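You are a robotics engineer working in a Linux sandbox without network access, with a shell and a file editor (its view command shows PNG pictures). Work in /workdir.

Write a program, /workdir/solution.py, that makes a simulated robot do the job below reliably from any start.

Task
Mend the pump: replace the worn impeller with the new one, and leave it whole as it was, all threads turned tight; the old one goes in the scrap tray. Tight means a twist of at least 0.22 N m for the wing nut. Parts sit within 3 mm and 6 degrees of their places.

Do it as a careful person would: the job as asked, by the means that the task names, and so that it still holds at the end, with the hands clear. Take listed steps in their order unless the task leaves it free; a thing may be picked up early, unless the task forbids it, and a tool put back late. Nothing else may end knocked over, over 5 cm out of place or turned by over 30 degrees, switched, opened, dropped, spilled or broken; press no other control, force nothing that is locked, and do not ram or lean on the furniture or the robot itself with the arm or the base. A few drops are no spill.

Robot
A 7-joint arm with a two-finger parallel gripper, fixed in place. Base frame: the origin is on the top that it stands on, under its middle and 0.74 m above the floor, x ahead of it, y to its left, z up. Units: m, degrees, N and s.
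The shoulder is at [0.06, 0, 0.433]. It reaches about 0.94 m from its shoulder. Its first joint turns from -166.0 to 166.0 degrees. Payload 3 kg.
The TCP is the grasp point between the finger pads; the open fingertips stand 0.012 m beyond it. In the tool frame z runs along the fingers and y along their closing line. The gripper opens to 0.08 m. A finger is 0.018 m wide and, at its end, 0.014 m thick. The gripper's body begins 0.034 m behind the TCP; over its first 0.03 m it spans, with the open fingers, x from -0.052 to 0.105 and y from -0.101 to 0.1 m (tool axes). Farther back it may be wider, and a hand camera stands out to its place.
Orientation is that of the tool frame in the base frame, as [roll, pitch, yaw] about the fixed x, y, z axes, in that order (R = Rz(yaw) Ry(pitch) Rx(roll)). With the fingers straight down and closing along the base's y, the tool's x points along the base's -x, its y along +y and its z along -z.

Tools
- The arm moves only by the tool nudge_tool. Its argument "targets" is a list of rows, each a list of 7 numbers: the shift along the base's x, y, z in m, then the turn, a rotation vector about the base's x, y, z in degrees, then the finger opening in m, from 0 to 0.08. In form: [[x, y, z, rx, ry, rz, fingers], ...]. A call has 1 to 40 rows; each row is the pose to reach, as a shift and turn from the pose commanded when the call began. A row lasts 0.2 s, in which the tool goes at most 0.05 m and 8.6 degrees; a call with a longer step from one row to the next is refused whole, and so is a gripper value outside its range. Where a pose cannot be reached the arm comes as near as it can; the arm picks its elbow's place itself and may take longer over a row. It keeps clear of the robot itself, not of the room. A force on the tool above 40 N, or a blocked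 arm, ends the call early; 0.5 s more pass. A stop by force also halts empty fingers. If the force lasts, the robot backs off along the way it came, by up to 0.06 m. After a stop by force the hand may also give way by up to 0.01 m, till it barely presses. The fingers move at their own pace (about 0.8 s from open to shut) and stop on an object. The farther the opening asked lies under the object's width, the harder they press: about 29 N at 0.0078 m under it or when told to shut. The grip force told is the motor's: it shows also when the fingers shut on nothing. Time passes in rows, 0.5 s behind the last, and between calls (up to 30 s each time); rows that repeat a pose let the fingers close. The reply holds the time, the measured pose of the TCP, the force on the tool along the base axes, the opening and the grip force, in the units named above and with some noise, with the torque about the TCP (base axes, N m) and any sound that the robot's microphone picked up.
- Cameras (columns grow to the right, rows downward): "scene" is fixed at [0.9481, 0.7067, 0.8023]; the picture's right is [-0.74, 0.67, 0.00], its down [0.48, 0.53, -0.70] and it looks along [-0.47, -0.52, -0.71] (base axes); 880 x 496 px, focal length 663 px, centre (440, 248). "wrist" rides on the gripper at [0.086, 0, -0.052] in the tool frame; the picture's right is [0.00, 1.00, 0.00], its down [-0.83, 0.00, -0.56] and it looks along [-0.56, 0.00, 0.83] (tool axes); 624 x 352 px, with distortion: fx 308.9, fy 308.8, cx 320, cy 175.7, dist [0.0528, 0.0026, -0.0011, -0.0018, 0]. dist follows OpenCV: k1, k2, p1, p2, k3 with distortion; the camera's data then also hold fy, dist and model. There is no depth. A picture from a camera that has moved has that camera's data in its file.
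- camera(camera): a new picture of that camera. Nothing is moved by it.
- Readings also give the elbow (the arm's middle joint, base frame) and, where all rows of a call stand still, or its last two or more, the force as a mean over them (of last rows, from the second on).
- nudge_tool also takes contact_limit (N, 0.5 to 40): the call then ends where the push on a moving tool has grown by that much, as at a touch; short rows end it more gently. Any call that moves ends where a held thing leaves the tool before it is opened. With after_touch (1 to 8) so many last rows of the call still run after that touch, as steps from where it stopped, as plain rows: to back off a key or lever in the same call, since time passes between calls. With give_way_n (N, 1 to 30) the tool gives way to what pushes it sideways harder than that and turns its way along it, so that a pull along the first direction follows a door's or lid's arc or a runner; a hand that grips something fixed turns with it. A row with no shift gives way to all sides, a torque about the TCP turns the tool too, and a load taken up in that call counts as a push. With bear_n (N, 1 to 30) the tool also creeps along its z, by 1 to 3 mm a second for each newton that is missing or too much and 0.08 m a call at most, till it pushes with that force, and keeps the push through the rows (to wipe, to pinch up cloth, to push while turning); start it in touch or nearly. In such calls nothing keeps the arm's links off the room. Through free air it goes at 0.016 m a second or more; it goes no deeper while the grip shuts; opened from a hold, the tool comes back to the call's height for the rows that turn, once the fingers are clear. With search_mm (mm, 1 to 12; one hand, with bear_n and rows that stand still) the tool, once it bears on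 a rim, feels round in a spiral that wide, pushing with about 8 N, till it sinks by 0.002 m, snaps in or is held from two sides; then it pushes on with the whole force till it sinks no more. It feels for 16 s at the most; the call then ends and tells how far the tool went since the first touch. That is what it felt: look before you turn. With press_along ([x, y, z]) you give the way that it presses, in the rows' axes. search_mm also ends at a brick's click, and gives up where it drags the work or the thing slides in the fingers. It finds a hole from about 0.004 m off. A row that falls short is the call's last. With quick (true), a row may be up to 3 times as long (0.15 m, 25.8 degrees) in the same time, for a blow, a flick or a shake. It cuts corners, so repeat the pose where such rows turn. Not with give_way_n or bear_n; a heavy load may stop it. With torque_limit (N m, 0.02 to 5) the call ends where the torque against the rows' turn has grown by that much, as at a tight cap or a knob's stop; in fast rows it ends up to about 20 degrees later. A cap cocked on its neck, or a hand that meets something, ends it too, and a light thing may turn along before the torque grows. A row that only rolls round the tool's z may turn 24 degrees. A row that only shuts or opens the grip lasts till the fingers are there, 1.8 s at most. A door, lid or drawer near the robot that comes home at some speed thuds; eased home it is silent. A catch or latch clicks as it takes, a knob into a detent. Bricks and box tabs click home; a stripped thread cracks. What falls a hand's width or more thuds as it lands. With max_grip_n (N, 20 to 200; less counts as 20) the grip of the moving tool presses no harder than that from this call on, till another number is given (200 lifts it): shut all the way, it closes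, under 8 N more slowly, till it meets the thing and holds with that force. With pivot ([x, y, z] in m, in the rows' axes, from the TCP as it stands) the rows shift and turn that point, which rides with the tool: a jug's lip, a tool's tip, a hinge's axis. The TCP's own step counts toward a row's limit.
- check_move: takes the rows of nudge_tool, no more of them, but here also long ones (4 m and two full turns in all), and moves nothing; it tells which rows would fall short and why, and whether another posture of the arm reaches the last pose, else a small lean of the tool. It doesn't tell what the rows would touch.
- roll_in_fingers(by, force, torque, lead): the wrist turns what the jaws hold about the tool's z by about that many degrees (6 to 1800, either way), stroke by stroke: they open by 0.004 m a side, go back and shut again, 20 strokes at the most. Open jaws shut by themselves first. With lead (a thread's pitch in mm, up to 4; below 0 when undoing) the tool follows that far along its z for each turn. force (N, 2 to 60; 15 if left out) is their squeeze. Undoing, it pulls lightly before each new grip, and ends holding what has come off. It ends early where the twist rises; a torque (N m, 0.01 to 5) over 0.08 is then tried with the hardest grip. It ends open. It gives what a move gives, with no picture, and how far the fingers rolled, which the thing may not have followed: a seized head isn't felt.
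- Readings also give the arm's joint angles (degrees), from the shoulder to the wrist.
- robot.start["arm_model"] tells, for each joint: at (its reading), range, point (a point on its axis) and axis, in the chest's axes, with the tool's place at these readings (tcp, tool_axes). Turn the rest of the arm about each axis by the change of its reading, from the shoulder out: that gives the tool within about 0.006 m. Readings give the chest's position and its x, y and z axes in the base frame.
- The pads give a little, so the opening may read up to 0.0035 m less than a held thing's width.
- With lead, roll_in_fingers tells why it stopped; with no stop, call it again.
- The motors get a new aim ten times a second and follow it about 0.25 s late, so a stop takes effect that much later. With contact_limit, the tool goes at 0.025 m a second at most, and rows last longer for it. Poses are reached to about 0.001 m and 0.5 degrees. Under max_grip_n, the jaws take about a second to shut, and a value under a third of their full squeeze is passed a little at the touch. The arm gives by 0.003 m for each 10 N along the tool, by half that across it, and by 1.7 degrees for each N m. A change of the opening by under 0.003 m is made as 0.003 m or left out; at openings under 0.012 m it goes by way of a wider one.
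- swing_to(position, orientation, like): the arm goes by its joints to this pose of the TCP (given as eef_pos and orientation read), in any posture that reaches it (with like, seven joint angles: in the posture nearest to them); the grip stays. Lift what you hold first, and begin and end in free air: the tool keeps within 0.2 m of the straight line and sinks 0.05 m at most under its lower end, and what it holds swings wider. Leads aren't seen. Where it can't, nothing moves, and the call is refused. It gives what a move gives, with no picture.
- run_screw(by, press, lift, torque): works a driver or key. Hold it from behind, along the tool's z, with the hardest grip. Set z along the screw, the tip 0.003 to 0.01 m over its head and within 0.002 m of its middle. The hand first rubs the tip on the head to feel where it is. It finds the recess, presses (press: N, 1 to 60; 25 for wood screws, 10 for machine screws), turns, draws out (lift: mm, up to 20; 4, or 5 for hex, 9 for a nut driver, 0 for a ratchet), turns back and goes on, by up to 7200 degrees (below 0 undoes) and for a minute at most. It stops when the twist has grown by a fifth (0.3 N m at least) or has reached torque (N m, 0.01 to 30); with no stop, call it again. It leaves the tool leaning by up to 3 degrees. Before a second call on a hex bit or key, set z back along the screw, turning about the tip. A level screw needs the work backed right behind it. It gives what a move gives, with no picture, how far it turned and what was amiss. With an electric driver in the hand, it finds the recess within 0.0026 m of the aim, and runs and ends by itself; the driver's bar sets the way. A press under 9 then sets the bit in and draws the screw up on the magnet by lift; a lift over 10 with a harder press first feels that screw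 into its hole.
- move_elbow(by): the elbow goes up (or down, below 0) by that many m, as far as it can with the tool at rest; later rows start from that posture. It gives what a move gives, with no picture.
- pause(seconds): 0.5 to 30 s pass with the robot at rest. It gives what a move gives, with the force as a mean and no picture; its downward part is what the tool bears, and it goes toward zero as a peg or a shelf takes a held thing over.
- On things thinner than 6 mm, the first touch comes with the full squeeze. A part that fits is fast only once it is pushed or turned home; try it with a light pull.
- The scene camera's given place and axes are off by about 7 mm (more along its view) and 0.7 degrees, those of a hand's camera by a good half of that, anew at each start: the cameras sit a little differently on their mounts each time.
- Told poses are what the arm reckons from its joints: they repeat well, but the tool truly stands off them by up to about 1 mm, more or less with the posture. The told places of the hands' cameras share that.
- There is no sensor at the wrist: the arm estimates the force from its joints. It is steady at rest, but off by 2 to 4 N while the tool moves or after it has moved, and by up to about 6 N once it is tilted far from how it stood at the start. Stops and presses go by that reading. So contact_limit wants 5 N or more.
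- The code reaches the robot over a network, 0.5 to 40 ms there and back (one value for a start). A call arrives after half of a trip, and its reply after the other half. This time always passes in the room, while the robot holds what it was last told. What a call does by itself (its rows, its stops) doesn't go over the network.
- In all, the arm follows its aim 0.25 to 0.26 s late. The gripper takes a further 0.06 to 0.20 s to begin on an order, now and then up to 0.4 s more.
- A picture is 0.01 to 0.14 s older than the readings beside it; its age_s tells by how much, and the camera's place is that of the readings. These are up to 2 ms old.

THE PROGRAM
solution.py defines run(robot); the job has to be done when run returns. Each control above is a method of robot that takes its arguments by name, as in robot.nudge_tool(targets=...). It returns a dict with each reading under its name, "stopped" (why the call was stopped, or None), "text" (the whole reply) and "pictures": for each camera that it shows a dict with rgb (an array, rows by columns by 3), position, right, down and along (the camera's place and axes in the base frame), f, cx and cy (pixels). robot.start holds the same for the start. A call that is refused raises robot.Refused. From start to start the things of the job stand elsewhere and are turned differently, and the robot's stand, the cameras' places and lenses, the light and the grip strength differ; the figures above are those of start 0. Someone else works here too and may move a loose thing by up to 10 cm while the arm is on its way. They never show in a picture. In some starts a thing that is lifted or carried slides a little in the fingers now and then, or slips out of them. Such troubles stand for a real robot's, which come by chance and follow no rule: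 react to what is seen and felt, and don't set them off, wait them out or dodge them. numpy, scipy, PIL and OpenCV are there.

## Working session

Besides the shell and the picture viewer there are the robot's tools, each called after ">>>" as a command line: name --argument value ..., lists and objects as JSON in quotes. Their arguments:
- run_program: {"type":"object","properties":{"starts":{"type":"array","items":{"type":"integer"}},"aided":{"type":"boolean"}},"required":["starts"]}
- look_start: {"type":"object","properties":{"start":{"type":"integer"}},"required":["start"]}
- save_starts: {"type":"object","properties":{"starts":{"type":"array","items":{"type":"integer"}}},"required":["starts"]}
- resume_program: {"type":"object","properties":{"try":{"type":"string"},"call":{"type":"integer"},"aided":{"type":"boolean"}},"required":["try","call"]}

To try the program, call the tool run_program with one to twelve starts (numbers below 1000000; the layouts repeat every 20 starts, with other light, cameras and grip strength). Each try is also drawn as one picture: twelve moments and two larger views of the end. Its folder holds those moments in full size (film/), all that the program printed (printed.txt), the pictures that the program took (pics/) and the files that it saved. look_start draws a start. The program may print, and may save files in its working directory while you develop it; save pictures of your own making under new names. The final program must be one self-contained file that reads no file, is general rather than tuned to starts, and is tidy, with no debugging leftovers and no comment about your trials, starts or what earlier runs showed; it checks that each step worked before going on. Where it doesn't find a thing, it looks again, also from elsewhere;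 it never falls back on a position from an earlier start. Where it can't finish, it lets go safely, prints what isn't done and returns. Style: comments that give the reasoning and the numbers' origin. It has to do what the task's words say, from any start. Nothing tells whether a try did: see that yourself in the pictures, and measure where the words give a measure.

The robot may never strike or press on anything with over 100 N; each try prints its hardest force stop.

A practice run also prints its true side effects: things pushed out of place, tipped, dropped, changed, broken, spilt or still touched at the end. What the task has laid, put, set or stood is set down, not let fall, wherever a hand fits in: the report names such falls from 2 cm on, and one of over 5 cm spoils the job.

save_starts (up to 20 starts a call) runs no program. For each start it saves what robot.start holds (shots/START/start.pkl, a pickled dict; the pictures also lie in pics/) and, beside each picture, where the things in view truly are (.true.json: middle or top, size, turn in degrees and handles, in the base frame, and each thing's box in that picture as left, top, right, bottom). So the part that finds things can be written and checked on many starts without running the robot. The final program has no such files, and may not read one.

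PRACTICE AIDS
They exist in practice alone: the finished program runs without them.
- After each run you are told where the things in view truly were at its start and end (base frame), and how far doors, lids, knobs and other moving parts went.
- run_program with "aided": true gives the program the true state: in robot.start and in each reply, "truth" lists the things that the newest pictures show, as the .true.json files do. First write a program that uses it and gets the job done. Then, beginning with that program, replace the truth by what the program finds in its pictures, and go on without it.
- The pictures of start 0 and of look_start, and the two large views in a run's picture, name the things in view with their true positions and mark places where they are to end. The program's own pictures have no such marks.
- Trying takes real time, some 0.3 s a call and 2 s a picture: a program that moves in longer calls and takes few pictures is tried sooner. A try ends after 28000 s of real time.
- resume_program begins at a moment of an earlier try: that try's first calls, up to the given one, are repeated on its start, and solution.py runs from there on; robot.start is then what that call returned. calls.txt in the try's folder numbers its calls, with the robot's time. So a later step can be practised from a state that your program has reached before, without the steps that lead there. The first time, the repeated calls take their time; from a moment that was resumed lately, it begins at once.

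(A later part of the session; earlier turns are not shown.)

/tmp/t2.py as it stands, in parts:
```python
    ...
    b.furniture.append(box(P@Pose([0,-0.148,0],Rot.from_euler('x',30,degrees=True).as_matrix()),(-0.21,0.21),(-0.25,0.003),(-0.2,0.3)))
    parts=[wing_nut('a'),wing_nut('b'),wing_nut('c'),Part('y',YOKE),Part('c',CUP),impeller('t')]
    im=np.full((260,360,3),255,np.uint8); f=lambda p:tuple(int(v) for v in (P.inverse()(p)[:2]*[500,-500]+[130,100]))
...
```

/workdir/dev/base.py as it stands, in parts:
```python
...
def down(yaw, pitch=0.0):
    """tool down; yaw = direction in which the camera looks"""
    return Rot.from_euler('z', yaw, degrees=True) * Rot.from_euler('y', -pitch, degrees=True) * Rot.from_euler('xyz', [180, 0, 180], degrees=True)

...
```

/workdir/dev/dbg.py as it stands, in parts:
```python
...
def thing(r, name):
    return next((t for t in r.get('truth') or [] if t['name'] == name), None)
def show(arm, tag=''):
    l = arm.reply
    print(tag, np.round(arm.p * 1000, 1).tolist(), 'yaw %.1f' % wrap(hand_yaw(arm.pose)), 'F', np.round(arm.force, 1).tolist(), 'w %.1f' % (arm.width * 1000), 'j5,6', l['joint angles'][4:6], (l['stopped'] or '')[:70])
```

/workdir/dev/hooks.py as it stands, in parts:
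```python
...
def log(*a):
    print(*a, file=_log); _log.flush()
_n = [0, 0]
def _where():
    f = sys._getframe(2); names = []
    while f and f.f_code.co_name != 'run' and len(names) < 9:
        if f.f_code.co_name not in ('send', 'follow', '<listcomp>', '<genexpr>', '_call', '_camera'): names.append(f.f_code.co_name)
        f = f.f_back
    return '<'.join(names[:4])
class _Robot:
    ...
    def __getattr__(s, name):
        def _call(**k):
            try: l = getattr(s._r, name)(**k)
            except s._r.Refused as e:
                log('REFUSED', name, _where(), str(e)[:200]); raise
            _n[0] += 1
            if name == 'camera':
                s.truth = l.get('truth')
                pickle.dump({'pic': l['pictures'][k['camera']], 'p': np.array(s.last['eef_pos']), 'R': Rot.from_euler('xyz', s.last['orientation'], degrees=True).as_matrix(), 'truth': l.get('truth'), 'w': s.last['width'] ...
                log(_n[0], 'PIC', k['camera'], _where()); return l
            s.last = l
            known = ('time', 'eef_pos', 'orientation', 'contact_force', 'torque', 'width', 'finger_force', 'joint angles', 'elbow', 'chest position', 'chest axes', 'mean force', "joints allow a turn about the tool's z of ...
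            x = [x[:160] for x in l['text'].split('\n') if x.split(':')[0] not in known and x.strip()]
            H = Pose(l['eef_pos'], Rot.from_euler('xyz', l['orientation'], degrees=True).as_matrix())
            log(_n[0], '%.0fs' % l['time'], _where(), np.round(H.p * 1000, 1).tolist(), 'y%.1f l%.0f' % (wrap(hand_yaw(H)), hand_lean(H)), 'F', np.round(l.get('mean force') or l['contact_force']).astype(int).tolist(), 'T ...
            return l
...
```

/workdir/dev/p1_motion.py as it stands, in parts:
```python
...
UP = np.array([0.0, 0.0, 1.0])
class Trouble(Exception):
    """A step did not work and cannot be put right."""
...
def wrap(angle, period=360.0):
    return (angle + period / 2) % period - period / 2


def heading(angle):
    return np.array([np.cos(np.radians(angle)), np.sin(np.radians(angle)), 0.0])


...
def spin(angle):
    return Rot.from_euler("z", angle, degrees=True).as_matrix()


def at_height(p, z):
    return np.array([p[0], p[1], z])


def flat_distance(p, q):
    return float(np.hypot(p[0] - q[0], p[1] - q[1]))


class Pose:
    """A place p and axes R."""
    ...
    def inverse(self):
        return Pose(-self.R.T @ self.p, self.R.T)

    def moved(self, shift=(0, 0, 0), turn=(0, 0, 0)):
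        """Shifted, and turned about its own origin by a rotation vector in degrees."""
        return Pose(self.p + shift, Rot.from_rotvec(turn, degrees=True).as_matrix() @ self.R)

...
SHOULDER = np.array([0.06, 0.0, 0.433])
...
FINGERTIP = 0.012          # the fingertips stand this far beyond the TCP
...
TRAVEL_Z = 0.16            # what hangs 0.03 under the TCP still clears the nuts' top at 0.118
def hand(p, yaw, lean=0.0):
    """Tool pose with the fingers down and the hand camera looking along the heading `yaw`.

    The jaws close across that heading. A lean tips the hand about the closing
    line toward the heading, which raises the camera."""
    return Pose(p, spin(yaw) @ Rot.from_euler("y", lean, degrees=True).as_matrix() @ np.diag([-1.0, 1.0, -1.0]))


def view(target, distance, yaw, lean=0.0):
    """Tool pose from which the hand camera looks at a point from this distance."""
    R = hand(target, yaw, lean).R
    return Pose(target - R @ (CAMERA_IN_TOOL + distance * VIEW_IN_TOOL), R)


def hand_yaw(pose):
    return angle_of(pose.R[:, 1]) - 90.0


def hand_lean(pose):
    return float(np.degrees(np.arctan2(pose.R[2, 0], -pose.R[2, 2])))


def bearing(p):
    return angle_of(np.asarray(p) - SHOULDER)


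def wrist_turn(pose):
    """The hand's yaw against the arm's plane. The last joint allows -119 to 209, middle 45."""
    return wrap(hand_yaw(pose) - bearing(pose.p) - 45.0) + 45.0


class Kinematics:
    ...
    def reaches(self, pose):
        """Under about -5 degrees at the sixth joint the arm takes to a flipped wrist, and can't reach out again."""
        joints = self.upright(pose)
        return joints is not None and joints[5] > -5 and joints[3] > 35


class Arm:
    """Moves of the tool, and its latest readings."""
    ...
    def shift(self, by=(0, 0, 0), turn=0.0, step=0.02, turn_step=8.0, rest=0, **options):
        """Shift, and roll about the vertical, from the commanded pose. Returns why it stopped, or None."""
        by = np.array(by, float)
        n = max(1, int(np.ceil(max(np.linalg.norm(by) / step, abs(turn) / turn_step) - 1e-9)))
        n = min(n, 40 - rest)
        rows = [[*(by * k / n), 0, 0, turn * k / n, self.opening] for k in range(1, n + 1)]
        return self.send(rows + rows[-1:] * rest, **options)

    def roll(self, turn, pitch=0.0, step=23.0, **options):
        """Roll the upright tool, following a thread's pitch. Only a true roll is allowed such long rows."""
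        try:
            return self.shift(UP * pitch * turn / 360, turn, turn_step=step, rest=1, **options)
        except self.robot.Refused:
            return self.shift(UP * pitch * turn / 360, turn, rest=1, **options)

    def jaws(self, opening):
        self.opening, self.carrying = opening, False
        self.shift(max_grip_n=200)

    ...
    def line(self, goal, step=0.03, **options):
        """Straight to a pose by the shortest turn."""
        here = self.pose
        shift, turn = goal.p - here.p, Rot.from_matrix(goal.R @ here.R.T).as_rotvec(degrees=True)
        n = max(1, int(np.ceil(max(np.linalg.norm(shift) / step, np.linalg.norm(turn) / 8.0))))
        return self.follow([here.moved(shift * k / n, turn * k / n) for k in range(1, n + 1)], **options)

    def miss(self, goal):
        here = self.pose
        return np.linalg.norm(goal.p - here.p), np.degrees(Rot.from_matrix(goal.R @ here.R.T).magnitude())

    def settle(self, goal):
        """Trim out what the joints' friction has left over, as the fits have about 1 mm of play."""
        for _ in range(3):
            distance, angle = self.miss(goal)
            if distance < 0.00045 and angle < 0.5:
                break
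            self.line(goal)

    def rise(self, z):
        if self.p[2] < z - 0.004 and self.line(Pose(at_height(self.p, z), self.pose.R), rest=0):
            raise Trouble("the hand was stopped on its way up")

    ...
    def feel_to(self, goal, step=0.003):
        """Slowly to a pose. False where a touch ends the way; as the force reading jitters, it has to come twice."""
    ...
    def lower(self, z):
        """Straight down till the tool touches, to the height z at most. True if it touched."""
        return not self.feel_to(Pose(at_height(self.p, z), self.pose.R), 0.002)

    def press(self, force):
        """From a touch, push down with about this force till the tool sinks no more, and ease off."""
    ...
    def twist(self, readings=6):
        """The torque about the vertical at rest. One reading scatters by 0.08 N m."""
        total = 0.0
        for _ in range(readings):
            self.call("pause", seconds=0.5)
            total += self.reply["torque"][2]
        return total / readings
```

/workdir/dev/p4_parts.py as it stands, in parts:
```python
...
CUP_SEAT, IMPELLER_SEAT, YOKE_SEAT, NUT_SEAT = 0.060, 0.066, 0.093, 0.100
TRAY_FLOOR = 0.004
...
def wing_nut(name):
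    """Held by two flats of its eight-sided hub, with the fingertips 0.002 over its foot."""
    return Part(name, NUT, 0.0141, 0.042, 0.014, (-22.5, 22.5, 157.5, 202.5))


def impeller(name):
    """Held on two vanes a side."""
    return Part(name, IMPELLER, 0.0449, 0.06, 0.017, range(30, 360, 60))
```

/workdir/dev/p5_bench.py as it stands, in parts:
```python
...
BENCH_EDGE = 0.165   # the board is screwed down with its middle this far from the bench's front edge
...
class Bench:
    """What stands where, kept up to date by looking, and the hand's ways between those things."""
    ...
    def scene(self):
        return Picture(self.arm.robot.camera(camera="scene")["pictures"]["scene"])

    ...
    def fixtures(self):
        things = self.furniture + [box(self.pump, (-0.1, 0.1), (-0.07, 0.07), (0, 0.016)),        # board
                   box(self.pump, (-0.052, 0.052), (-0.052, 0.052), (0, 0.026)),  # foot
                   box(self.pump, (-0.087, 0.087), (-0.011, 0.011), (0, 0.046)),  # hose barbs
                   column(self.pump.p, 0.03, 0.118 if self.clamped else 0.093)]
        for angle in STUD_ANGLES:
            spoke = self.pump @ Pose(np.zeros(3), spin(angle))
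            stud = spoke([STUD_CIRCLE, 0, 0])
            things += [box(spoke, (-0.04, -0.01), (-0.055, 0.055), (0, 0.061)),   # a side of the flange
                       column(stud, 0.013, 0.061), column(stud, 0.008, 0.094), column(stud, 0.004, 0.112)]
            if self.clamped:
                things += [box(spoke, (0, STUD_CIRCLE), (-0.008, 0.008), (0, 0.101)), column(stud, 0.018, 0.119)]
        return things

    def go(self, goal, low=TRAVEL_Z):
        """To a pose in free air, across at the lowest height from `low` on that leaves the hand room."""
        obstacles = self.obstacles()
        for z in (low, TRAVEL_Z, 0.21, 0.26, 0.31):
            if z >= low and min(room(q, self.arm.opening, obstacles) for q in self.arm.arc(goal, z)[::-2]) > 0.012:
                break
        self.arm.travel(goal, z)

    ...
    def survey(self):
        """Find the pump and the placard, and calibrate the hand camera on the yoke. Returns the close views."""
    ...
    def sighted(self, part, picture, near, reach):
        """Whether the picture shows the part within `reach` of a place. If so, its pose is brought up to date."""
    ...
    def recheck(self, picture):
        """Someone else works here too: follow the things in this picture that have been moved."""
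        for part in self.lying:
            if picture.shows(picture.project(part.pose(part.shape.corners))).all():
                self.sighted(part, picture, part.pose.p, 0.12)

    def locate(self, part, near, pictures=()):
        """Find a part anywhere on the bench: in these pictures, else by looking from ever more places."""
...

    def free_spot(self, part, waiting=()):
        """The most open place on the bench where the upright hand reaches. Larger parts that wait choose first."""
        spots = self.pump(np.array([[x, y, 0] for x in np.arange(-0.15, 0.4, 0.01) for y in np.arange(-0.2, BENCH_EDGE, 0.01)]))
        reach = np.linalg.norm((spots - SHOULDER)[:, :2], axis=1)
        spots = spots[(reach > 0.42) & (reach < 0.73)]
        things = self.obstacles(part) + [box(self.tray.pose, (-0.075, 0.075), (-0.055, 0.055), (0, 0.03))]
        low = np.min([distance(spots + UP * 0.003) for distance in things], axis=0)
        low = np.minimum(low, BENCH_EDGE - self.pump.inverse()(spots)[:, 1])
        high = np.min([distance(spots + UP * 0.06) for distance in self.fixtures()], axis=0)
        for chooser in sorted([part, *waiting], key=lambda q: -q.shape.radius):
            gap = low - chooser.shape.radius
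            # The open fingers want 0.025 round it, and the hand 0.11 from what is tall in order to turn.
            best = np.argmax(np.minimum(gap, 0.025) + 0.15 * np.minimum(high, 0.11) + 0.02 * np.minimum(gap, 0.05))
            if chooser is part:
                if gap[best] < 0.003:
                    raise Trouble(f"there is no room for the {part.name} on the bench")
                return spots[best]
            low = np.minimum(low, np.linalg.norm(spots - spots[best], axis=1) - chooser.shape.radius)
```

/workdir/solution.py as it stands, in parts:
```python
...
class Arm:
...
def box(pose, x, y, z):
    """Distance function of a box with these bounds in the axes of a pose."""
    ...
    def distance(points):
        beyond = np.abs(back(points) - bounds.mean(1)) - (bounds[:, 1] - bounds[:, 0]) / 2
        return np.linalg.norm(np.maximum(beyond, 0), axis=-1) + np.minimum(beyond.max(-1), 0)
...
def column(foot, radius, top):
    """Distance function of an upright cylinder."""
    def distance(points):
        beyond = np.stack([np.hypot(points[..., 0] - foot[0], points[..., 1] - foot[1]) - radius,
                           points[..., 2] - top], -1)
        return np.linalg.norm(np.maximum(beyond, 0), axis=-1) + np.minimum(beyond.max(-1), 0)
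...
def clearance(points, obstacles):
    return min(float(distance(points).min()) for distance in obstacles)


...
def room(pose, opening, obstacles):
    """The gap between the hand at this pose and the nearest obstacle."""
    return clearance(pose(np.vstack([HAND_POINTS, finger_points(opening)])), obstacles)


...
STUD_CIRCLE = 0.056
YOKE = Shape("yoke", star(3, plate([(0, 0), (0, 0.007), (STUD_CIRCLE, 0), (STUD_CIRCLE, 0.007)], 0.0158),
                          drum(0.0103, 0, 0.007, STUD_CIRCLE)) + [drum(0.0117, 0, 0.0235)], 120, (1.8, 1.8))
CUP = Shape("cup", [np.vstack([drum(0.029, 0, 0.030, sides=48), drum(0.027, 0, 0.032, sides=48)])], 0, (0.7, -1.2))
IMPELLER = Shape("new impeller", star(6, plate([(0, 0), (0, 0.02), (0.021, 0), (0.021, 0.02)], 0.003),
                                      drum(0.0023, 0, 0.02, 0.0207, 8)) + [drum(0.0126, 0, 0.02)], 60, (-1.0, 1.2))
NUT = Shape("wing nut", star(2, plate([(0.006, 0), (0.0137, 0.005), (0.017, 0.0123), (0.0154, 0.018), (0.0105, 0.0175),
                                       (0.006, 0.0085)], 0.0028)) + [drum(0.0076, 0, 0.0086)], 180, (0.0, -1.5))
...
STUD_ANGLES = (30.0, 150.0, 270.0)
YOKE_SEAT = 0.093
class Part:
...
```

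View /tmp/m1.png

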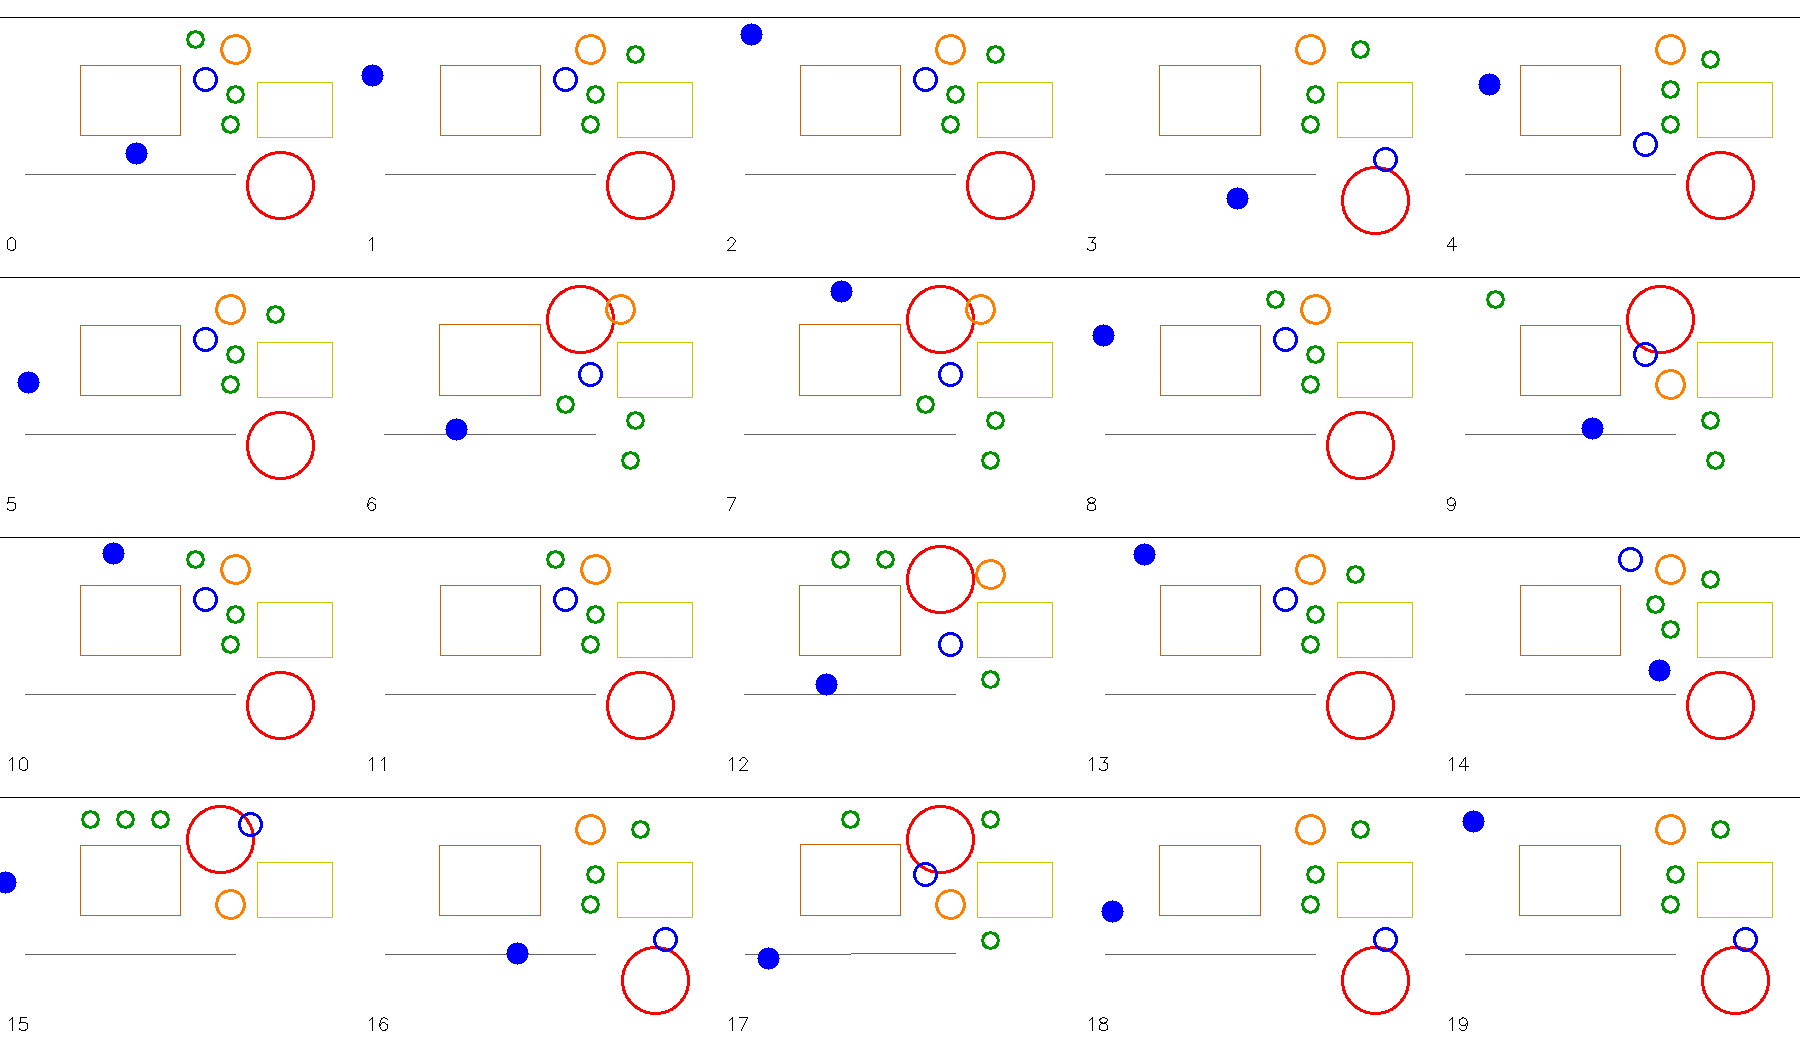

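```bash
cd /workdir && python - <<'E'
s=open('dev/p5_bench.py').read()
a=s.index('    def free_spot(')
s=s[:a]+'''    def free_spot(self, part, waiting=()):
        """An open place on the bench where the upright hand reaches. Larger parts that wait choose first."""
        grid = np.array([[x, y, 0] for x in np.arange(-0.15, 0.4, 0.005) for y in np.arange(-0.17, BENCH_EDGE, 0.005)])
        reach = np.linalg.norm((self.pump(grid) - SHOULDER)[:, :2], axis=1)
        grid, reach = (values[(reach > 0.42) & (reach < 0.73)] for values in (grid, reach))
        spots = self.pump(grid)
        things = self.fixtures() + [box(self.tray.pose, (-0.075, 0.075), (-0.055, 0.055), (0, 0.03))] + [
            column(other.pose.p, other.shape.radius, 0.03) for other in self.lying if other not in (part, self.tray)]
        free = np.min([distance(spots + UP * 0.003) for distance in things] + [BENCH_EDGE - 0.01 - grid[:, 1]], axis=0)
        # The hand's body, 0.06 up, wants 0.11 all round in order to turn; and a part should stay in reach if moved.
        overhead = np.min([distance(spots + UP * 0.06) for distance in self.fixtures()], axis=0)
        comfort = 0.15 * np.minimum(overhead, 0.11) - 0.03 * np.maximum(reach - 0.63, 0)
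        for chooser in sorted([part, *waiting], key=lambda q: -q.shape.radius):
            gap = free - chooser.shape.radius
            for_fingers = max(chooser.opening / 2 + 0.018 - chooser.shape.radius, 0.008)
            best = np.argmax(np.minimum(gap, for_fingers) + 0.02 * np.minimum(gap, 0.04) + comfort)
            if chooser is part:
                if gap[best] < 0.003:
                    raise Trouble(f"there is no room for the {part.name} on the bench")
                return spots[best]
            free = np.minimum(free, np.linalg.norm(spots - spots[best], axis=1) - chooser.shape.radius)
'''
s=s.replace('''        things = self.furniture + [box(self.pump, (-0.1, 0.1), (-0.07, 0.07), (0, 0.016)),        # board
''','''        things = [*self.furniture,
                   box(self.pump, (-0.1, 0.1), (-0.07, 0.07), (0, 0.016)),        # board
''').replace('                   box(self.pump','                  box(self.pump').replace('                   column(self.pump.p, 0.03','                  column(self.pump.p, 0.03')
open('dev/p5_bench.py','w').write(s)
E
sed -i "s/Part('y',YOKE),Part('c',CUP)/Part('y',YOKE,opening=0.044),Part('c',CUP,opening=0.075)/" /tmp/t2.py && python /tmp/t2.py
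cat > dev/p6_hands.py <<'E'


# ---------------------------------------------------------------- picking up and setting down

HOVER = 0.05   # over a grip pose; from there the hand camera has the part in the middle of its picture


class Hands:
    """Takes parts from the bench and sets them down on it."""

    def __init__(self, arm, bench):
        self.arm, self.bench = arm, bench
        self.reaches = arm.kinematics.reaches

    def close_on(self, part):
        """Shut the jaws. True if they hold the part as they should."""
        self.arm.jaws(0.0)
        part.in_hand = self.arm.pose.inverse() @ part.pose
        part.in_hand.p[1] = 0   # they draw it to their middle
        return abs(self.arm.width - part.width) < 0.0025

    def let_go(self, part, opening=None):
        """Open the jaws, note where the part stands, and draw the fingers off it."""
        part.pose, part.in_hand = self.arm.pose @ part.in_hand, None
        self.arm.jaws(opening or part.opening)
        self.arm.rise(self.arm.p[2] + HOVER)

    def true_grip(self, part, obstacles, blocked):
        """The upright grip on the part's flats that has room and is nearest to the wrist's present turn, or None."""
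        grips = [part.grip(part.pose.yaw + yaw) for yaw in part.yaws]
        rated = [(min(room(q, part.opening, obstacles), 0.015), q) for q in grips if not blocked(q)]
        rated.sort(key=lambda hit: 1e-6 * abs(wrist_turn(hit[1]) - wrist_turn(self.arm.pose)) - hit[0])
        return next((q for gap, q in rated if gap > 0.004 and self.reaches(q)), None)

    def any_grip(self, part, obstacles, blocked):
        """For a part in a corner or out of the upright hand's reach: the roomiest grip at any yaw, leaning,
        or with the wide open jaws off centre. Returns it with its opening."""
        rated, aside = [], 0.036 - max(part.width / 2, min(part.shape.radius, 0.023))
        for yaw in range(0, 360, 10):
            for lean in (0, 12, -12, 24, -24, 36, 46):
                for side in (0, aside, -aside):
                    # As high as still gives the pads half of the part's side.
                    grip = part.grip(yaw, lean).moved(side * heading(yaw + 90) + UP * min(0.2 * part.width, 0.006))
                    opening = 0.08 if side else part.opening
                    if not blocked(grip):
                        gap = min(room(grip, opening, obstacles), 0.02)
                        rated.append((gap - 5e-5 * abs(lean) - 0.1 * abs(side), grip, opening))
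        for gap, grip, opening in sorted(rated, key=lambda hit: -hit[0]):
            if gap > -0.008 and self.reaches(grip) and self.reaches(grip.moved(UP * HOVER)):
                return grip, opening
        raise Trouble(f"the hand has no room to take the {part.name}")

    def watch(self, part, pose):
        """A picture from this pose if the part is still where it was. Otherwise it is looked for, and None."""
        before = part.pose
        self.bench.go(pose, pose.p[2])
        picture = self.bench.picture()
        self.bench.recheck(picture)
        if not self.bench.sighted(part, picture, before.p, 0.12):
            self.bench.locate(part, before.p)
        elif flat_distance(before.p, part.pose.p) < 0.006 and abs(wrap(before.yaw - part.pose.yaw)) < 10:
            return picture
        return None

    def counter_view(self, grip, obstacles):
        """A hand pose over the same place, turned as far round as can be: the two views' errors cancel."""
        poses = [hand(grip.p + UP * height, hand_yaw(grip) + turn)
                 for turn in (180, 150, -150, 120, -120, 90, -90) for height in (HOVER, 0.09, 0.14)]
        return next((q for q in poses if room(q, 0.08, obstacles) > 0.012 and self.reaches(q)), poses[2])

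    def take(self, part):
        """Lift a part from the bench, held true. One that can't be held so is first moved to a free place."""
        arm, bench, misses_so_far = self.arm, self.bench, []

        def blocked(grip):
            return any(np.linalg.norm(grip.p - q.p) < 0.005 and np.abs(grip.R - q.R).max() < 0.25 for q in misses_so_far)

        for _ in range(12):
            obstacles = bench.obstacles(without=part)
            grip, opening = self.true_grip(part, obstacles, blocked), part.opening
            exact = grip is not None
            if not exact:
                grip, opening = self.any_grip(part, obstacles, blocked)
            on_part = part.pose.inverse() @ grip if exact else Pose(grip.p - part.pose.p, grip.R)
            arm.jaws(0.08)   # the fingers stand out of the picture's way
            pictures = []
            for pose in ([self.counter_view(grip, obstacles)] if exact else []) + [grip.moved(UP * HOVER)]:
                pictures.append(self.watch(part, pose))
                if pictures[-1] is None:
                    break
            if pictures[-1] is None:
                continue
            pose, _ = part.shape.fit(pictures, part.pose, (0.02, 0.02, 0.002 * exact, 0, 0, 30))
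            part.pose = Pose(at_height(pose.p, part.pose.p[2]), pose.R)
            grip = part.pose @ on_part if exact else on_part.moved(part.pose.p)
            arm.jaws(opening)
            if not arm.feel_to(grip) and arm.miss(grip)[0] > 0.003:
                misses_so_far.append(grip)
            else:
                arm.settle(grip)
                held = self.close_on(part)
                if held or (not exact and 0.8 * part.width < arm.width < 2.1 * part.shape.radius):
                    bench.lying.remove(part)
                    arm.carrying = True
                    if exact:
                        return
                    self.park(part)
                    continue
                part.in_hand = None
                misses_so_far.append(grip)
                arm.jaws(opening)
            arm.rise(grip.p[2] + HOVER)
        raise Trouble(f"the {part.name} could not be taken from the bench")

    def set_down(self, part, grip):
        """From over this hand pose, lower the part till it stands, and let go. False if it meets no ground there."""
        arm = self.arm
        arm.line(grip.moved(UP * 0.018))
        # It may have slid down in the fingers by some millimetres; a higher touch is on some other thing.
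        if not arm.lower(grip.p[2] - 0.007) or arm.p[2] > grip.p[2] + 0.011:
            return False
        self.let_go(part)
        return True

    def park(self, part, waiting=()):
        """Set the held part down at a free place on the bench, with the hand leaning as it does."""
        arm, bench = self.arm, self.bench
        lean, height = hand_lean(arm.pose), -(arm.pose.R @ part.in_hand.p)[2]
        for _ in range(5):
            spot = bench.free_spot(part, waiting)
            grips = [hand(spot + UP * height, bearing(spot) + turn, lean) for turn in range(-90, 200, 15)]
            obstacles = bench.obstacles()
            grips.sort(key=lambda q: 1e-6 * abs(wrist_turn(q) - wrist_turn(arm.pose)) - min(room(q, part.opening, obstacles), 0.015))
            grip = next((q for q in grips if self.reaches(q)), None)
            if grip is None:
                break
            bench.go(Pose(at_height(grip.p, TRAVEL_Z), grip.R))
            bench.recheck(bench.picture())
            if flat_distance(bench.free_spot(part, waiting), spot) > 0.03 and clearance(spot + UP * 0.003, bench.obstacles()) < part.shape.radius + 0.008:
                continue
            if self.set_down(part, grip):
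                part.pose = Pose(at_height(part.pose.p, 0), spin(part.pose.yaw))
                bench.lying.append(part)
                return
            bench.furniture.append(column(spot, 0.02, 0.03))
        raise Trouble(f"the {part.name} could not be set down")
E
cat > dev/p7_job.py <<'E'


# ---------------------------------------------------------------- the job

PITCH = 0.001      # of the studs' thread
WINGS = 22.5       # the hub's flats lie this far from the wings
STROKE = (-45.0, 135.0)   # the half turn in the middle of the wrist's range
TIGHT = 0.35       # N m; 0.22 is asked, and the reading is unsure by some 0.05


class Job:
    def __init__(self, robot):
        self.arm = Arm(robot)
        self.bench = Bench(self.arm)
        self.hands = Hands(self.arm, self.bench)
        self.nuts = [wing_nut(f"{place} wing nut") for place in ("first", "second", "third")]
        self.yoke = Part("yoke", YOKE, 0.0231, 0.044, 0.021, range(0, 360, 30))   # held by its knob
        self.cup = Part("cup", CUP, 0.0578, 0.075, 0.028, range(30, 360, 60))     # the fingers pass between the posts
        self.worn, self.new = impeller("worn impeller"), impeller("new impeller")

    def steps(self):
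        return ([("look round", self.look_round)]
                + [(f"take off the {nut.name}", partial(self.undo, nut)) for nut in self.nuts]
                + [("take off the yoke", self.take_off_yoke), ("take off the cup", self.take_off_cup),
                   ("put the worn impeller in the scrap tray", self.scrap_worn)]
                + [(f"fit the {part.name}", partial(self.fit, part)) for part in (self.new, self.cup, self.yoke)]
                + [(f"tighten the {nut.name}", partial(self.do_up, nut)) for nut in self.nuts])

    def look_round(self):
        bench = self.bench
        above, close = bench.survey()
        for part, seat, angle in ((self.cup, CUP_SEAT, 0), (self.yoke, YOKE_SEAT, STUD_ANGLES[0])):
            part.pose = part.seat = bench.pump @ Pose(UP * seat, spin(angle))
        for nut, angle in zip(self.nuts, STUD_ANGLES):
            nut.pose = nut.seat = NUT.turned(close, bench.pump @ Pose(STUD_CIRCLE * heading(angle) + UP * NUT_SEAT))
        pictures = [above[0], above[3], close[3], close[0], bench.scene()]
        bench.locate(bench.tray, bench.pump.p, pictures)
        bench.locate(self.new, bench.pump.p, pictures)

    # -- taking apart

    def reach_for(self, part, grip):
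        """Take hold of a part that sits on the pump."""
        arm = self.arm
        arm.jaws(part.opening)
        self.bench.go(grip.moved(UP * 0.035))
        arm.settle(grip.moved(UP * 0.035))
        if not arm.feel_to(grip):
            raise Trouble(f"the fingers do not get round the {part.name}")
        arm.settle(grip)
        if not self.hands.close_on(part):
            part.in_hand = None
            raise Trouble(f"the {part.name} is not between the fingers")

    def draw_off(self, part):
        """Draw the held part straight off its seat. Where it binds, it is rocked a little about its axis."""
        arm = self.arm
        clear = Pose(arm.p + UP * 0.035, arm.pose.R)
        arm.carrying = True
        for rock in (2, -4, 4, -2, 0):
            if not arm.line(clear, 0.002, contact_limit=25):
                return
            arm.roll(rock)
        raise Trouble(f"the {part.name} does not come off")

    def lift_off(self, part):
        grips = [part.grip(part.pose.yaw + yaw) for yaw in part.yaws]
        self.reach_for(part, min(grips, key=lambda q: abs(wrist_turn(q) - 45)))
        self.draw_off(part)

    def take_off_yoke(self):
        self.lift_off(self.yoke)
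        self.bench.clamped = False
        self.hands.park(self.yoke, [self.cup])

    def take_off_cup(self):
        self.lift_off(self.cup)
        self.hands.park(self.cup)

    def scrap_worn(self):
        arm, bench, worn = self.arm, self.bench, self.worn
        seat, pictures = bench.pump @ Pose(UP * IMPELLER_SEAT), []
        for turn, lean in ((0, 30), (60, 0)):
            bench.go(view(seat.p, 0.17, bearing(seat.p) + turn, lean))
            pictures.append(bench.picture())
        # The new one goes on the shaft's flats as the worn one comes off them.
        worn.pose = self.new.seat = IMPELLER.turned(pictures, seat)
        self.lift_off(worn)
        for _ in range(5):
            before = bench.tray.pose
            grip = self.grip_in_tray()
            bench.go(Pose(at_height(grip.p, 0.2), grip.R))
            if not bench.sighted(bench.tray, bench.picture(), before.p, 0.15):
                bench.locate(bench.tray, before.p)
            elif flat_distance(before.p, bench.tray.pose.p) < 0.008:
                if self.hands.set_down(worn, grip):
                    return
                bench.locate(bench.tray, before.p)
        raise Trouble("the worn impeller could not be set down in the tray")

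    def grip_in_tray(self):
        """The hand pose that stands the worn impeller in the tray, as upright as the arm's reach allows."""
        tray, obstacles = self.bench.tray.pose, self.bench.obstacles()
        for lean in (0, 8, 16, 24, 32):
            for x, y in sorted(((x, y) for x in (0, -0.02, 0.02, -0.035, 0.035) for y in (0, -0.015, 0.015)), key=np.linalg.norm):
                p = tray([x, y, TRAY_FLOOR + self.worn.grip_z])
                # Leaning with the camera outward, the fingers point away from the arm and reach further.
                for turn in (180, 150, 200) if lean else (0, 45, -45, 90, 180):
                    grip = hand(p, bearing(p) + turn, lean)
                    if room(grip, self.worn.opening, obstacles) > 0.006 and self.arm.kinematics.reaches(grip):
                        return grip
        raise Trouble("the scrap tray is out of reach")

    # -- the wing nuts

    def stroke_start(self, p, wings, way):
        """The wrist's turn for the longest stroke this way (1 undoes). The hand takes the flats that lie ahead
        of the wings, so that if the hub slips the wings soon bear on the fingers."""
        return STROKE[way < 0] + way * ((way * (wings - bearing(p) - STROKE[way < 0]) + WINGS + 10) % 180 - 10)

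    def regrip(self, nut, way, z=None):
        arm = self.arm
        wings = (arm.pose @ nut.in_hand).yaw
        arm.jaws(nut.opening)
        turn = self.stroke_start(arm.p, wings, way) - wrist_turn(arm.pose)
        arm.roll(turn)
        if z is not None:
            arm.settle(Pose(at_height(nut.seat.p, z), arm.pose.R))
        nut.pose = Pose(nut.pose.p, spin(arm.yaw - way * WINGS))
        if not self.hands.close_on(nut):
            raise Trouble(f"the {nut.name} is not between the fingers")

    def lifts(self):
        """Whether the held nut follows a light pull: 0.003 m is 10 N if it doesn't."""
        z = self.arm.p[2]
        self.arm.shift(UP * 0.003, rest=1)
        follows = self.arm.p[2] - z > 0.0019
        self.arm.shift(-UP * 0.003, rest=1)
        return follows

    def unscrew(self, nut, first_try=0):
        """Turn the held nut till it comes off. The thread is six turns long."""
        for stroke in range(30):
            self.arm.roll(STROKE[1] - wrist_turn(self.arm.pose), PITCH)
            if stroke >= first_try and self.lifts():
                nut.in_hand.p[2] = nut.grip_z
                self.draw_off(nut)
                return
            self.regrip(nut, 1)
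        raise Trouble(f"the {nut.name} does not come off")

    def undo(self, nut):
        self.reach_for(nut, nut.grip(bearing(nut.pose.p) + self.stroke_start(nut.pose.p, nut.pose.yaw, 1)))
        self.unscrew(nut, 10)
        self.hands.park(nut, [self.yoke, self.cup])

    def start_thread(self, nut):
        """Put the held nut on its stud and turn it till the thread holds it."""
        arm = self.arm
        on_thread = nut.seat.p[2] + nut.grip_z + 6 * PITCH   # the stud's plain tip stands 0.005 higher
        over = hand(at_height(nut.seat.p, on_thread + 0.016), bearing(nut.seat.p) + 180)
        self.bench.go(over)
        arm.settle(over)
        for search in (False, True, True):
            if not arm.lower(on_thread - 0.003):
                break
            if search or arm.p[2] > on_thread + 0.002:
                arm.shift(rest=2, bear_n=6, search_mm=3)
            arm.shift(-UP * 0.0015)
            arm.roll(STROKE[0] - wrist_turn(arm.pose), PITCH, step=15, torque_limit=0.3)
            arm.shift(UP * 0.0015)
            if not self.lifts():
                arm.carrying = False
                return True
            arm.rise(over.p[2])
            arm.roll(wrist_turn(over) - wrist_turn(arm.pose))
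            arm.settle(over)
        return False

    def tighten(self):
        """Turn on in small steps, each worth 0.06 N m on a seated nut. False if it still runs free."""
        twists = [0.0]
        for step in range(15):
            self.arm.roll(-4)
            twists.append(self.arm.twist())
            if np.mean(twists[-2:]) > TIGHT:
                return True
            if step >= 4 and np.mean(twists[-3:]) < 0.1:
                break
        return False

    def run_down(self, nut):
        """Turn the started nut to its seat and tight. Returns the turns that it took."""
        arm, turned = self.arm, 0.0
        for stroke in range(24):
            self.regrip(nut, -1, nut.seat.p[2] + nut.grip_z + 0.0005)
            start = wrist_turn(arm.pose)
            # The stop comes a quarter of a second late, so the strokes that may end on the seat are slow.
            stopped = arm.roll(STROKE[0] - start, PITCH, step=23 if turned < 4 else 10, torque_limit=0.28)
            turned += (start - wrist_turn(arm.pose)) / 360
            if stopped and self.tighten():
                return turned
        raise Trouble(f"the {nut.name} does not get tight")

    def do_up(self, nut):
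        for _ in range(4):
            self.hands.take(nut)
            if self.start_thread(nut):
                if self.run_down(nut) > 4.3:
                    self.hands.let_go(nut)
                    return
                self.regrip(nut, 1, nut.seat.p[2] + nut.grip_z + 0.005)   # tight too early: it sits askew
                self.unscrew(nut)
            self.hands.park(nut)
        raise Trouble(f"the {nut.name} does not run down its stud")

    # -- putting together

    def insert(self, part):
        """Lower the held part on to its seat. True if it went down."""
        arm = self.arm
        turns = sorted(np.arange(-180, 180, part.shape.period or 60), key=lambda turn: abs(wrap(turn)))
        grips = [part.seat.moved(turn=UP * turn) @ part.in_hand.inverse() for turn in turns]
        grips = [hand(q.p, hand_yaw(q)) for q in grips]
        grip = next(q for q in grips if -95 < wrist_turn(q) < 185)
        over = grip.moved(UP * 0.036)
        self.bench.go(over)
        arm.settle(over)
        # Caught on the studs or the shaft, it stands 0.018 too high or more. Less may be from sliding in the fingers.
        for turn in (0, 0, 3, -3, 7, -7):
            arm.lower(grip.p[2] - 0.003)
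            if arm.p[2] > grip.p[2] + 0.002:
                arm.press(10)
            if arm.p[2] > grip.p[2] + 0.004:
                arm.shift(rest=2, bear_n=10, search_mm=3)
                arm.lower(grip.p[2] - 0.003)
            if arm.p[2] < grip.p[2] + 0.011:
                arm.press(15)
                return True
            arm.rise(over.p[2])
            arm.settle(over.moved(turn=UP * turn))
        return False

    def height_error(self, part):
        """Push the part home with the fingertips. Returns how far its top then stands over where it belongs."""
        arm = self.arm
        top = part.seat.p[2] + part.shape.height + FINGERTIP
        arm.jaws(0.016 if part is self.new else 0.0)   # on either side of the shaft
        arm.line(Pose(at_height(arm.p, top + 0.012), arm.pose.R))
        arm.lower(top - 0.005)
        arm.press(20)
        error = arm.p[2] - top
        arm.rise(top + 0.03)
        return error

    def fit(self, part):
        for _ in range(4):
            self.hands.take(part)
            if self.insert(part):
                self.hands.let_go(part)
                error = self.height_error(part)
                if abs(error) < 0.0025:
                    self.bench.clamped = part is self.yoke
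                    return
                part.pose = Pose(part.seat.p + UP * max(error, 0), spin(part.pose.yaw))
                self.lift_off(part)
            self.hands.park(part)
        raise Trouble(f"the {part.name} does not go on to its seat")

    # -- the end

    def stand_back(self):
        """Set down what is still held, and take the hand away."""
        held = [part for part in (*self.nuts, self.yoke, self.cup, self.worn, self.new) if part.in_hand is not None]
        if self.arm.carrying and held:
            self.hands.park(held[0])
        self.arm.jaws(max(self.arm.opening, self.arm.width + 0.02 * (self.arm.width < 0.06)))
        self.arm.rise(0.25)


def run(robot):
    job = Job(robot)
    steps = job.steps()
    try:
        while steps:
            steps[0][1]()
            steps.pop(0)
        print("The pump is mended.")
    except (Trouble, robot.Refused) as trouble:
        print(f"Stopped: {trouble}. Not done: {'; '.join(name for name, _ in steps)}.")
    try:
        job.stand_back()
    except (Trouble, robot.Refused) as trouble:
        print(f"The hand could not be taken clear: {trouble}.")
E
sed -i '1i from functools import partial\n' dev/p1_motion.py
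cat > dev/build.sh <<'E'
#!/bin/sh
cd /workdir && cat dev/p[1-9]_*.py $1 dev/hooks.py > solution.py && python -c "import ast;ast.parse(open('solution.py').read())" && python -m pyflakes solution.py 2>/dev/null | head; wc -l solution.py
E
chmod +x dev/build.sh; dev/build.sh
```

```text
1351 solution.py
```

View /tmp/m1.png

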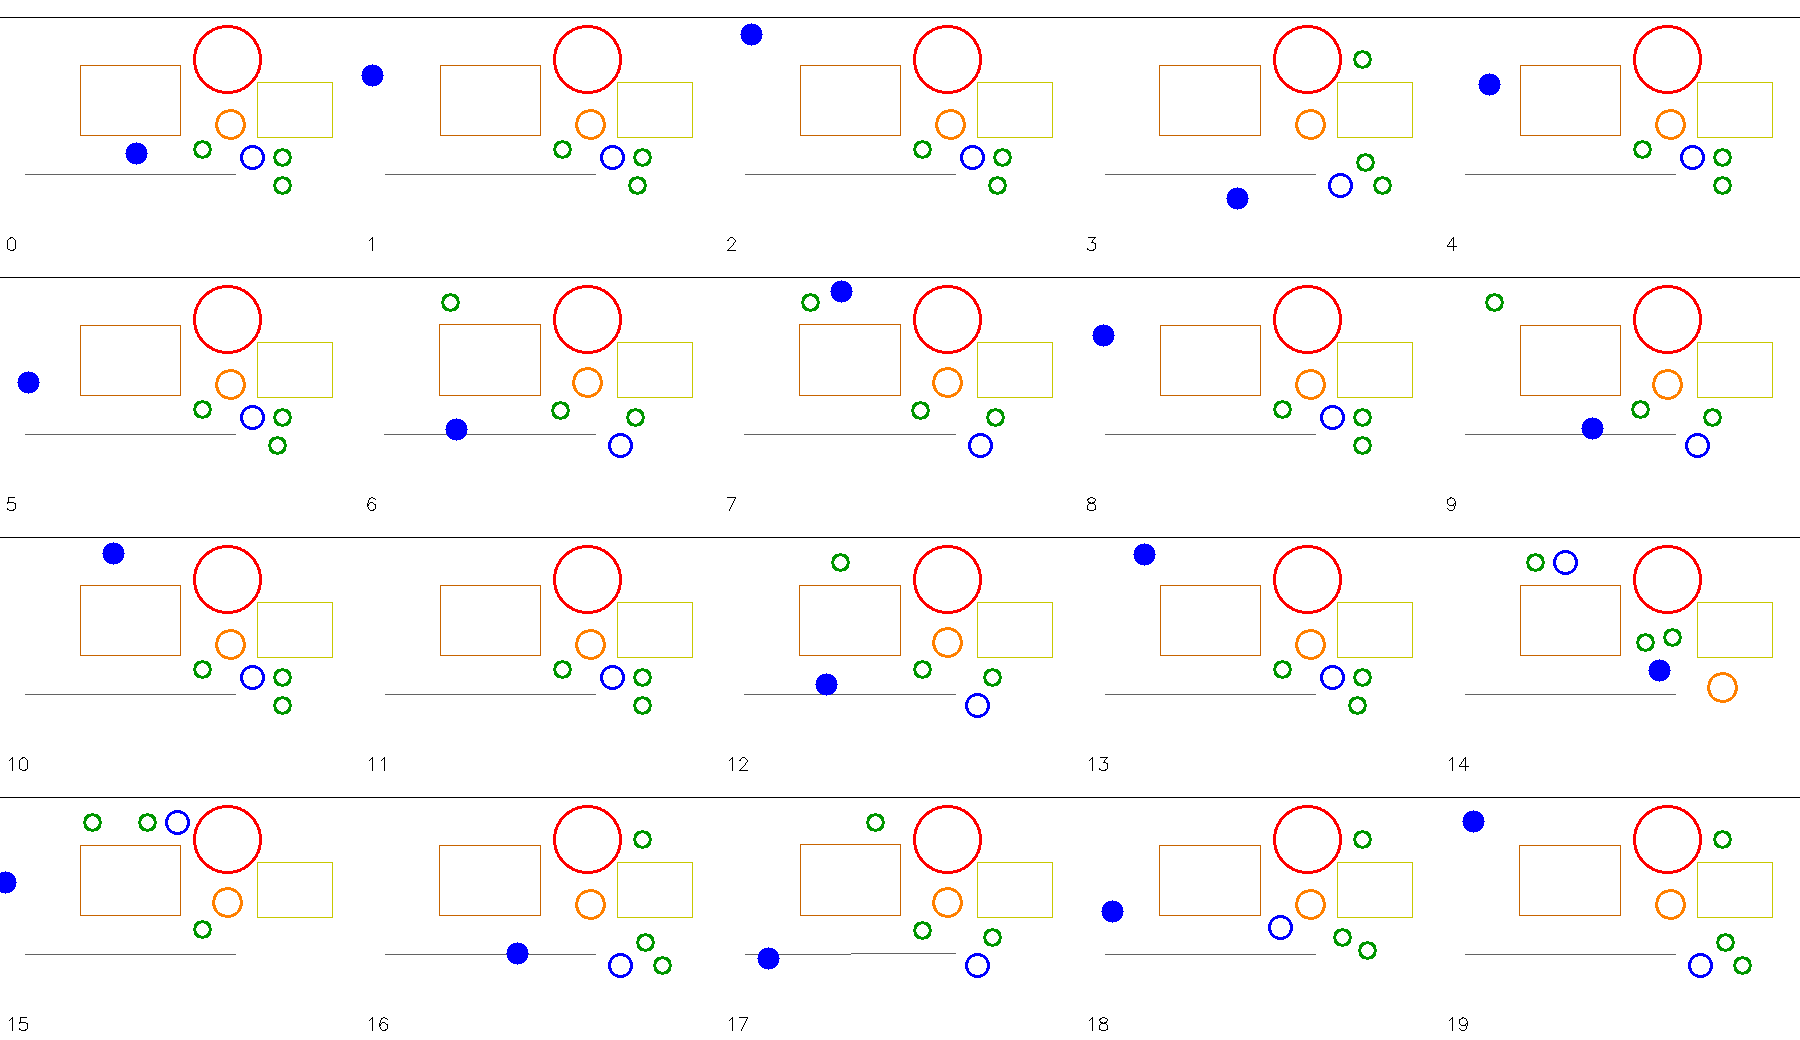

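```bash
cd /workdir && python - <<'E'
s=open('dev/hooks.py').read()
s=s.replace('''                log(_n[0], 'PIC', k['camera'], _where()); return l''','''                new = []
                for t in l.get('truth') or []:
                    key = (t['name'][:12], tuple(round(v * 1000) for v in t['centre']), t['yaw'], t.get('tilt'))
                    if key not in _seen: _seen.add(key); new.append('%s%s y%s t%s' % key)
                log(_n[0], 'PIC', k['camera'], _where(), *new); return l''')
s=s.replace("_n = [0, 0]","_n = [0, 0]; _seen = set()")
s=s.replace("('send', 'follow',","('call', 'shift', 'line', 'send', 'follow',")
s+='''
def _trace(cls, name, show):
    f = getattr(cls, name)
    def g(self, *a, **k):
        r = f(self, *a, **k); log('   >>', name, show(self, r, *a)); return r
    setattr(cls, name, g)
_pp = lambda q: None if q is None else '%s y%.1f' % (np.round(q.p * 1000, 1).tolist(), q.yaw)
_trace(Hands, 'close_on', lambda s, r, p: (p.name, r, _pp(p.pose), np.round(p.in_hand.p * 1000, 1).tolist()))
_trace(Bench, 'locate', lambda s, r, p, *a: (p.name, _pp(p.pose)))
_trace(Bench, 'survey', lambda s, r: (_pp(s.pump), len(s.furniture)))
_trace(Hands, 'watch', lambda s, r, p, q: (p.name, r is not None, _pp(p.pose)))
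_trace(Job, 'height_error', lambda s, r, p: (p.name, round(r * 1000, 1)))
_trace(Job, 'run_down', lambda s, r, p: (p.name, round(r, 2)))
_trace(Arm, 'twist', lambda s, r: round(r, 3))
'''
open('dev/hooks.py','w').write(s)
E
dev/build.sh
```

```text
1369 solution.py
```

>>> run_program --starts '[1,0,15]' --aided true

```text
start 1: the program ran to its end; ended at 3 s after 3 calls; force stops 0; side effects: none; picture: runs/012_start1/film.png
truly, at the start (base frame, m): new impeller middle [0.244, 0.119, 0.01], turned 36.0 degrees; impeller cup middle [0.48, 0.07, 0.076], turned 180.0 degrees; clamp yoke middle [0.48, 0.056, 0.105], turned 180.0 degrees; wing nut middle [0.48, 0.014, 0.109], turned -180.0 degrees; wing nut middle [0.528, 0.098, 0.109], turned -180.0 degrees; wing nut middle [0.432, 0.098, 0.109], turned -180.0 degrees; pump scrap top [0.81, 0.05, 0.004], turned 180.0 degrees; pump leaflet middle [0.611, -0.294, 0.133], turned 178.0 degrees; wire spool middle [0.418, -0.477, 0.323], turned -125.0 degrees
truly, at the end (base frame, m): new impeller middle [0.244, 0.119, 0.01], turned 36.0 degrees; impeller cup middle [0.48, 0.07, 0.076], turned 180.0 degrees; clamp yoke middle [0.48, 0.056, 0.105], turned 180.0 degrees; wing nut middle [0.48, 0.014, 0.109], turned -180.0 degrees; wing nut middle [0.528, 0.098, 0.109], turned -180.0 degrees; wing nut middle [0.432, 0.098, 0.109], turned -180.0 degrees; pump scrap top [0.81, 0.05, 0.004], turned 180.0 degrees; scrap tray middle [0.81, 0.05, 0.015], turned 180.0 degrees; pump leaflet middle [0.611, -0.294, 0.133], turned 178.0 degrees
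CRASH KeyError('centre')

start 0: the program ran to its end; ended at 5 s after 4 calls; force stops 0; side effects: none; picture: runs/012_start0/film.png
truly, at the start (base frame, m): new impeller middle [0.493, 0.064, 0.01], turned -174.0 degrees; impeller cup middle [0.48, 0.17, 0.076], turned 180.0 degrees; clamp yoke middle [0.48, 0.156, 0.105], turned 180.0 degrees; wing nut middle [0.48, 0.114, 0.109], turned 180.0 degrees; wing nut middle [0.529, 0.198, 0.109], turned 180.0 degrees; wing nut middle [0.432, 0.198, 0.109], turned 180.0 degrees; pump scrap top [0.81, 0.15, 0.004], turned 180.0 degrees
truly, at the end (base frame, m): new impeller middle [0.493, 0.064, 0.01], turned -174.0 degrees; impeller cup middle [0.48, 0.17, 0.076], turned 180.0 degrees; clamp yoke middle [0.48, 0.156, 0.105], turned 180.0 degrees; wing nut middle [0.48, 0.114, 0.109], turned 180.0 degrees; wing nut middle [0.529, 0.198, 0.109], turned 180.0 degrees; wing nut middle [0.432, 0.198, 0.109], turned 180.0 degrees; pump scrap top [0.81, 0.15, 0.004], turned 180.0 degrees; pump leaflet middle [0.409, -0.127, 0.133], turned -167.0 degrees; scrap tray middle [0.81, 0.15, 0.015], turned 180.0 degrees
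CRASH KeyError('centre')

start 15: the program ran to its end; ended at 5 s after 3 calls; force stops 0; side effects: none; picture: runs/012_start15/film.png
truly, at the start (base frame, m): new impeller middle [0.064, -0.23, 0.01], turned 173.0 degrees; impeller cup middle [0.07, -0.48, 0.076], turned 90.0 degrees; clamp yoke middle [0.056, -0.48, 0.105], turned 90.0 degrees; wing nut middle [0.014, -0.48, 0.109], turned 90.0 degrees; wing nut middle [0.098, -0.528, 0.109], turned 90.0 degrees; wing nut middle [0.098, -0.431, 0.109], turned 90.0 degrees; pump scrap top [0.05, -0.81, 0.004], turned 90.0 degrees; pump leaflet middle [-0.174, -0.433, 0.133], turned 94.0 degrees
truly, at the end (base frame, m): new impeller middle [0.064, -0.23, 0.01], turned 173.0 degrees; impeller cup middle [0.07, -0.48, 0.076], turned 90.0 degrees; clamp yoke middle [0.056, -0.48, 0.105], turned 90.0 degrees; wing nut middle [0.014, -0.48, 0.109], turned 90.0 degrees; wing nut middle [0.098, -0.528, 0.109], turned 90.0 degrees; wing nut middle [0.098, -0.431, 0.109], turned 90.0 degrees; pump scrap top [0.05, -0.81, 0.004], turned 90.0 degrees; pump leaflet middle [-0.174, -0.433, 0.133], turned 94.0 degrees; scrap tray middle [0.05, -0.81, 0.015], turned 90.0 degrees
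CRASH KeyError('centre')
```

```bash
cd /workdir && sed -i "s/for v in t\['centre'\]), t\['yaw'\]/for v in t.get('centre') or t.get('top') or []), t.get('yaw')/" dev/hooks.py && dev/build.sh
```

```text
1369 solution.py
```

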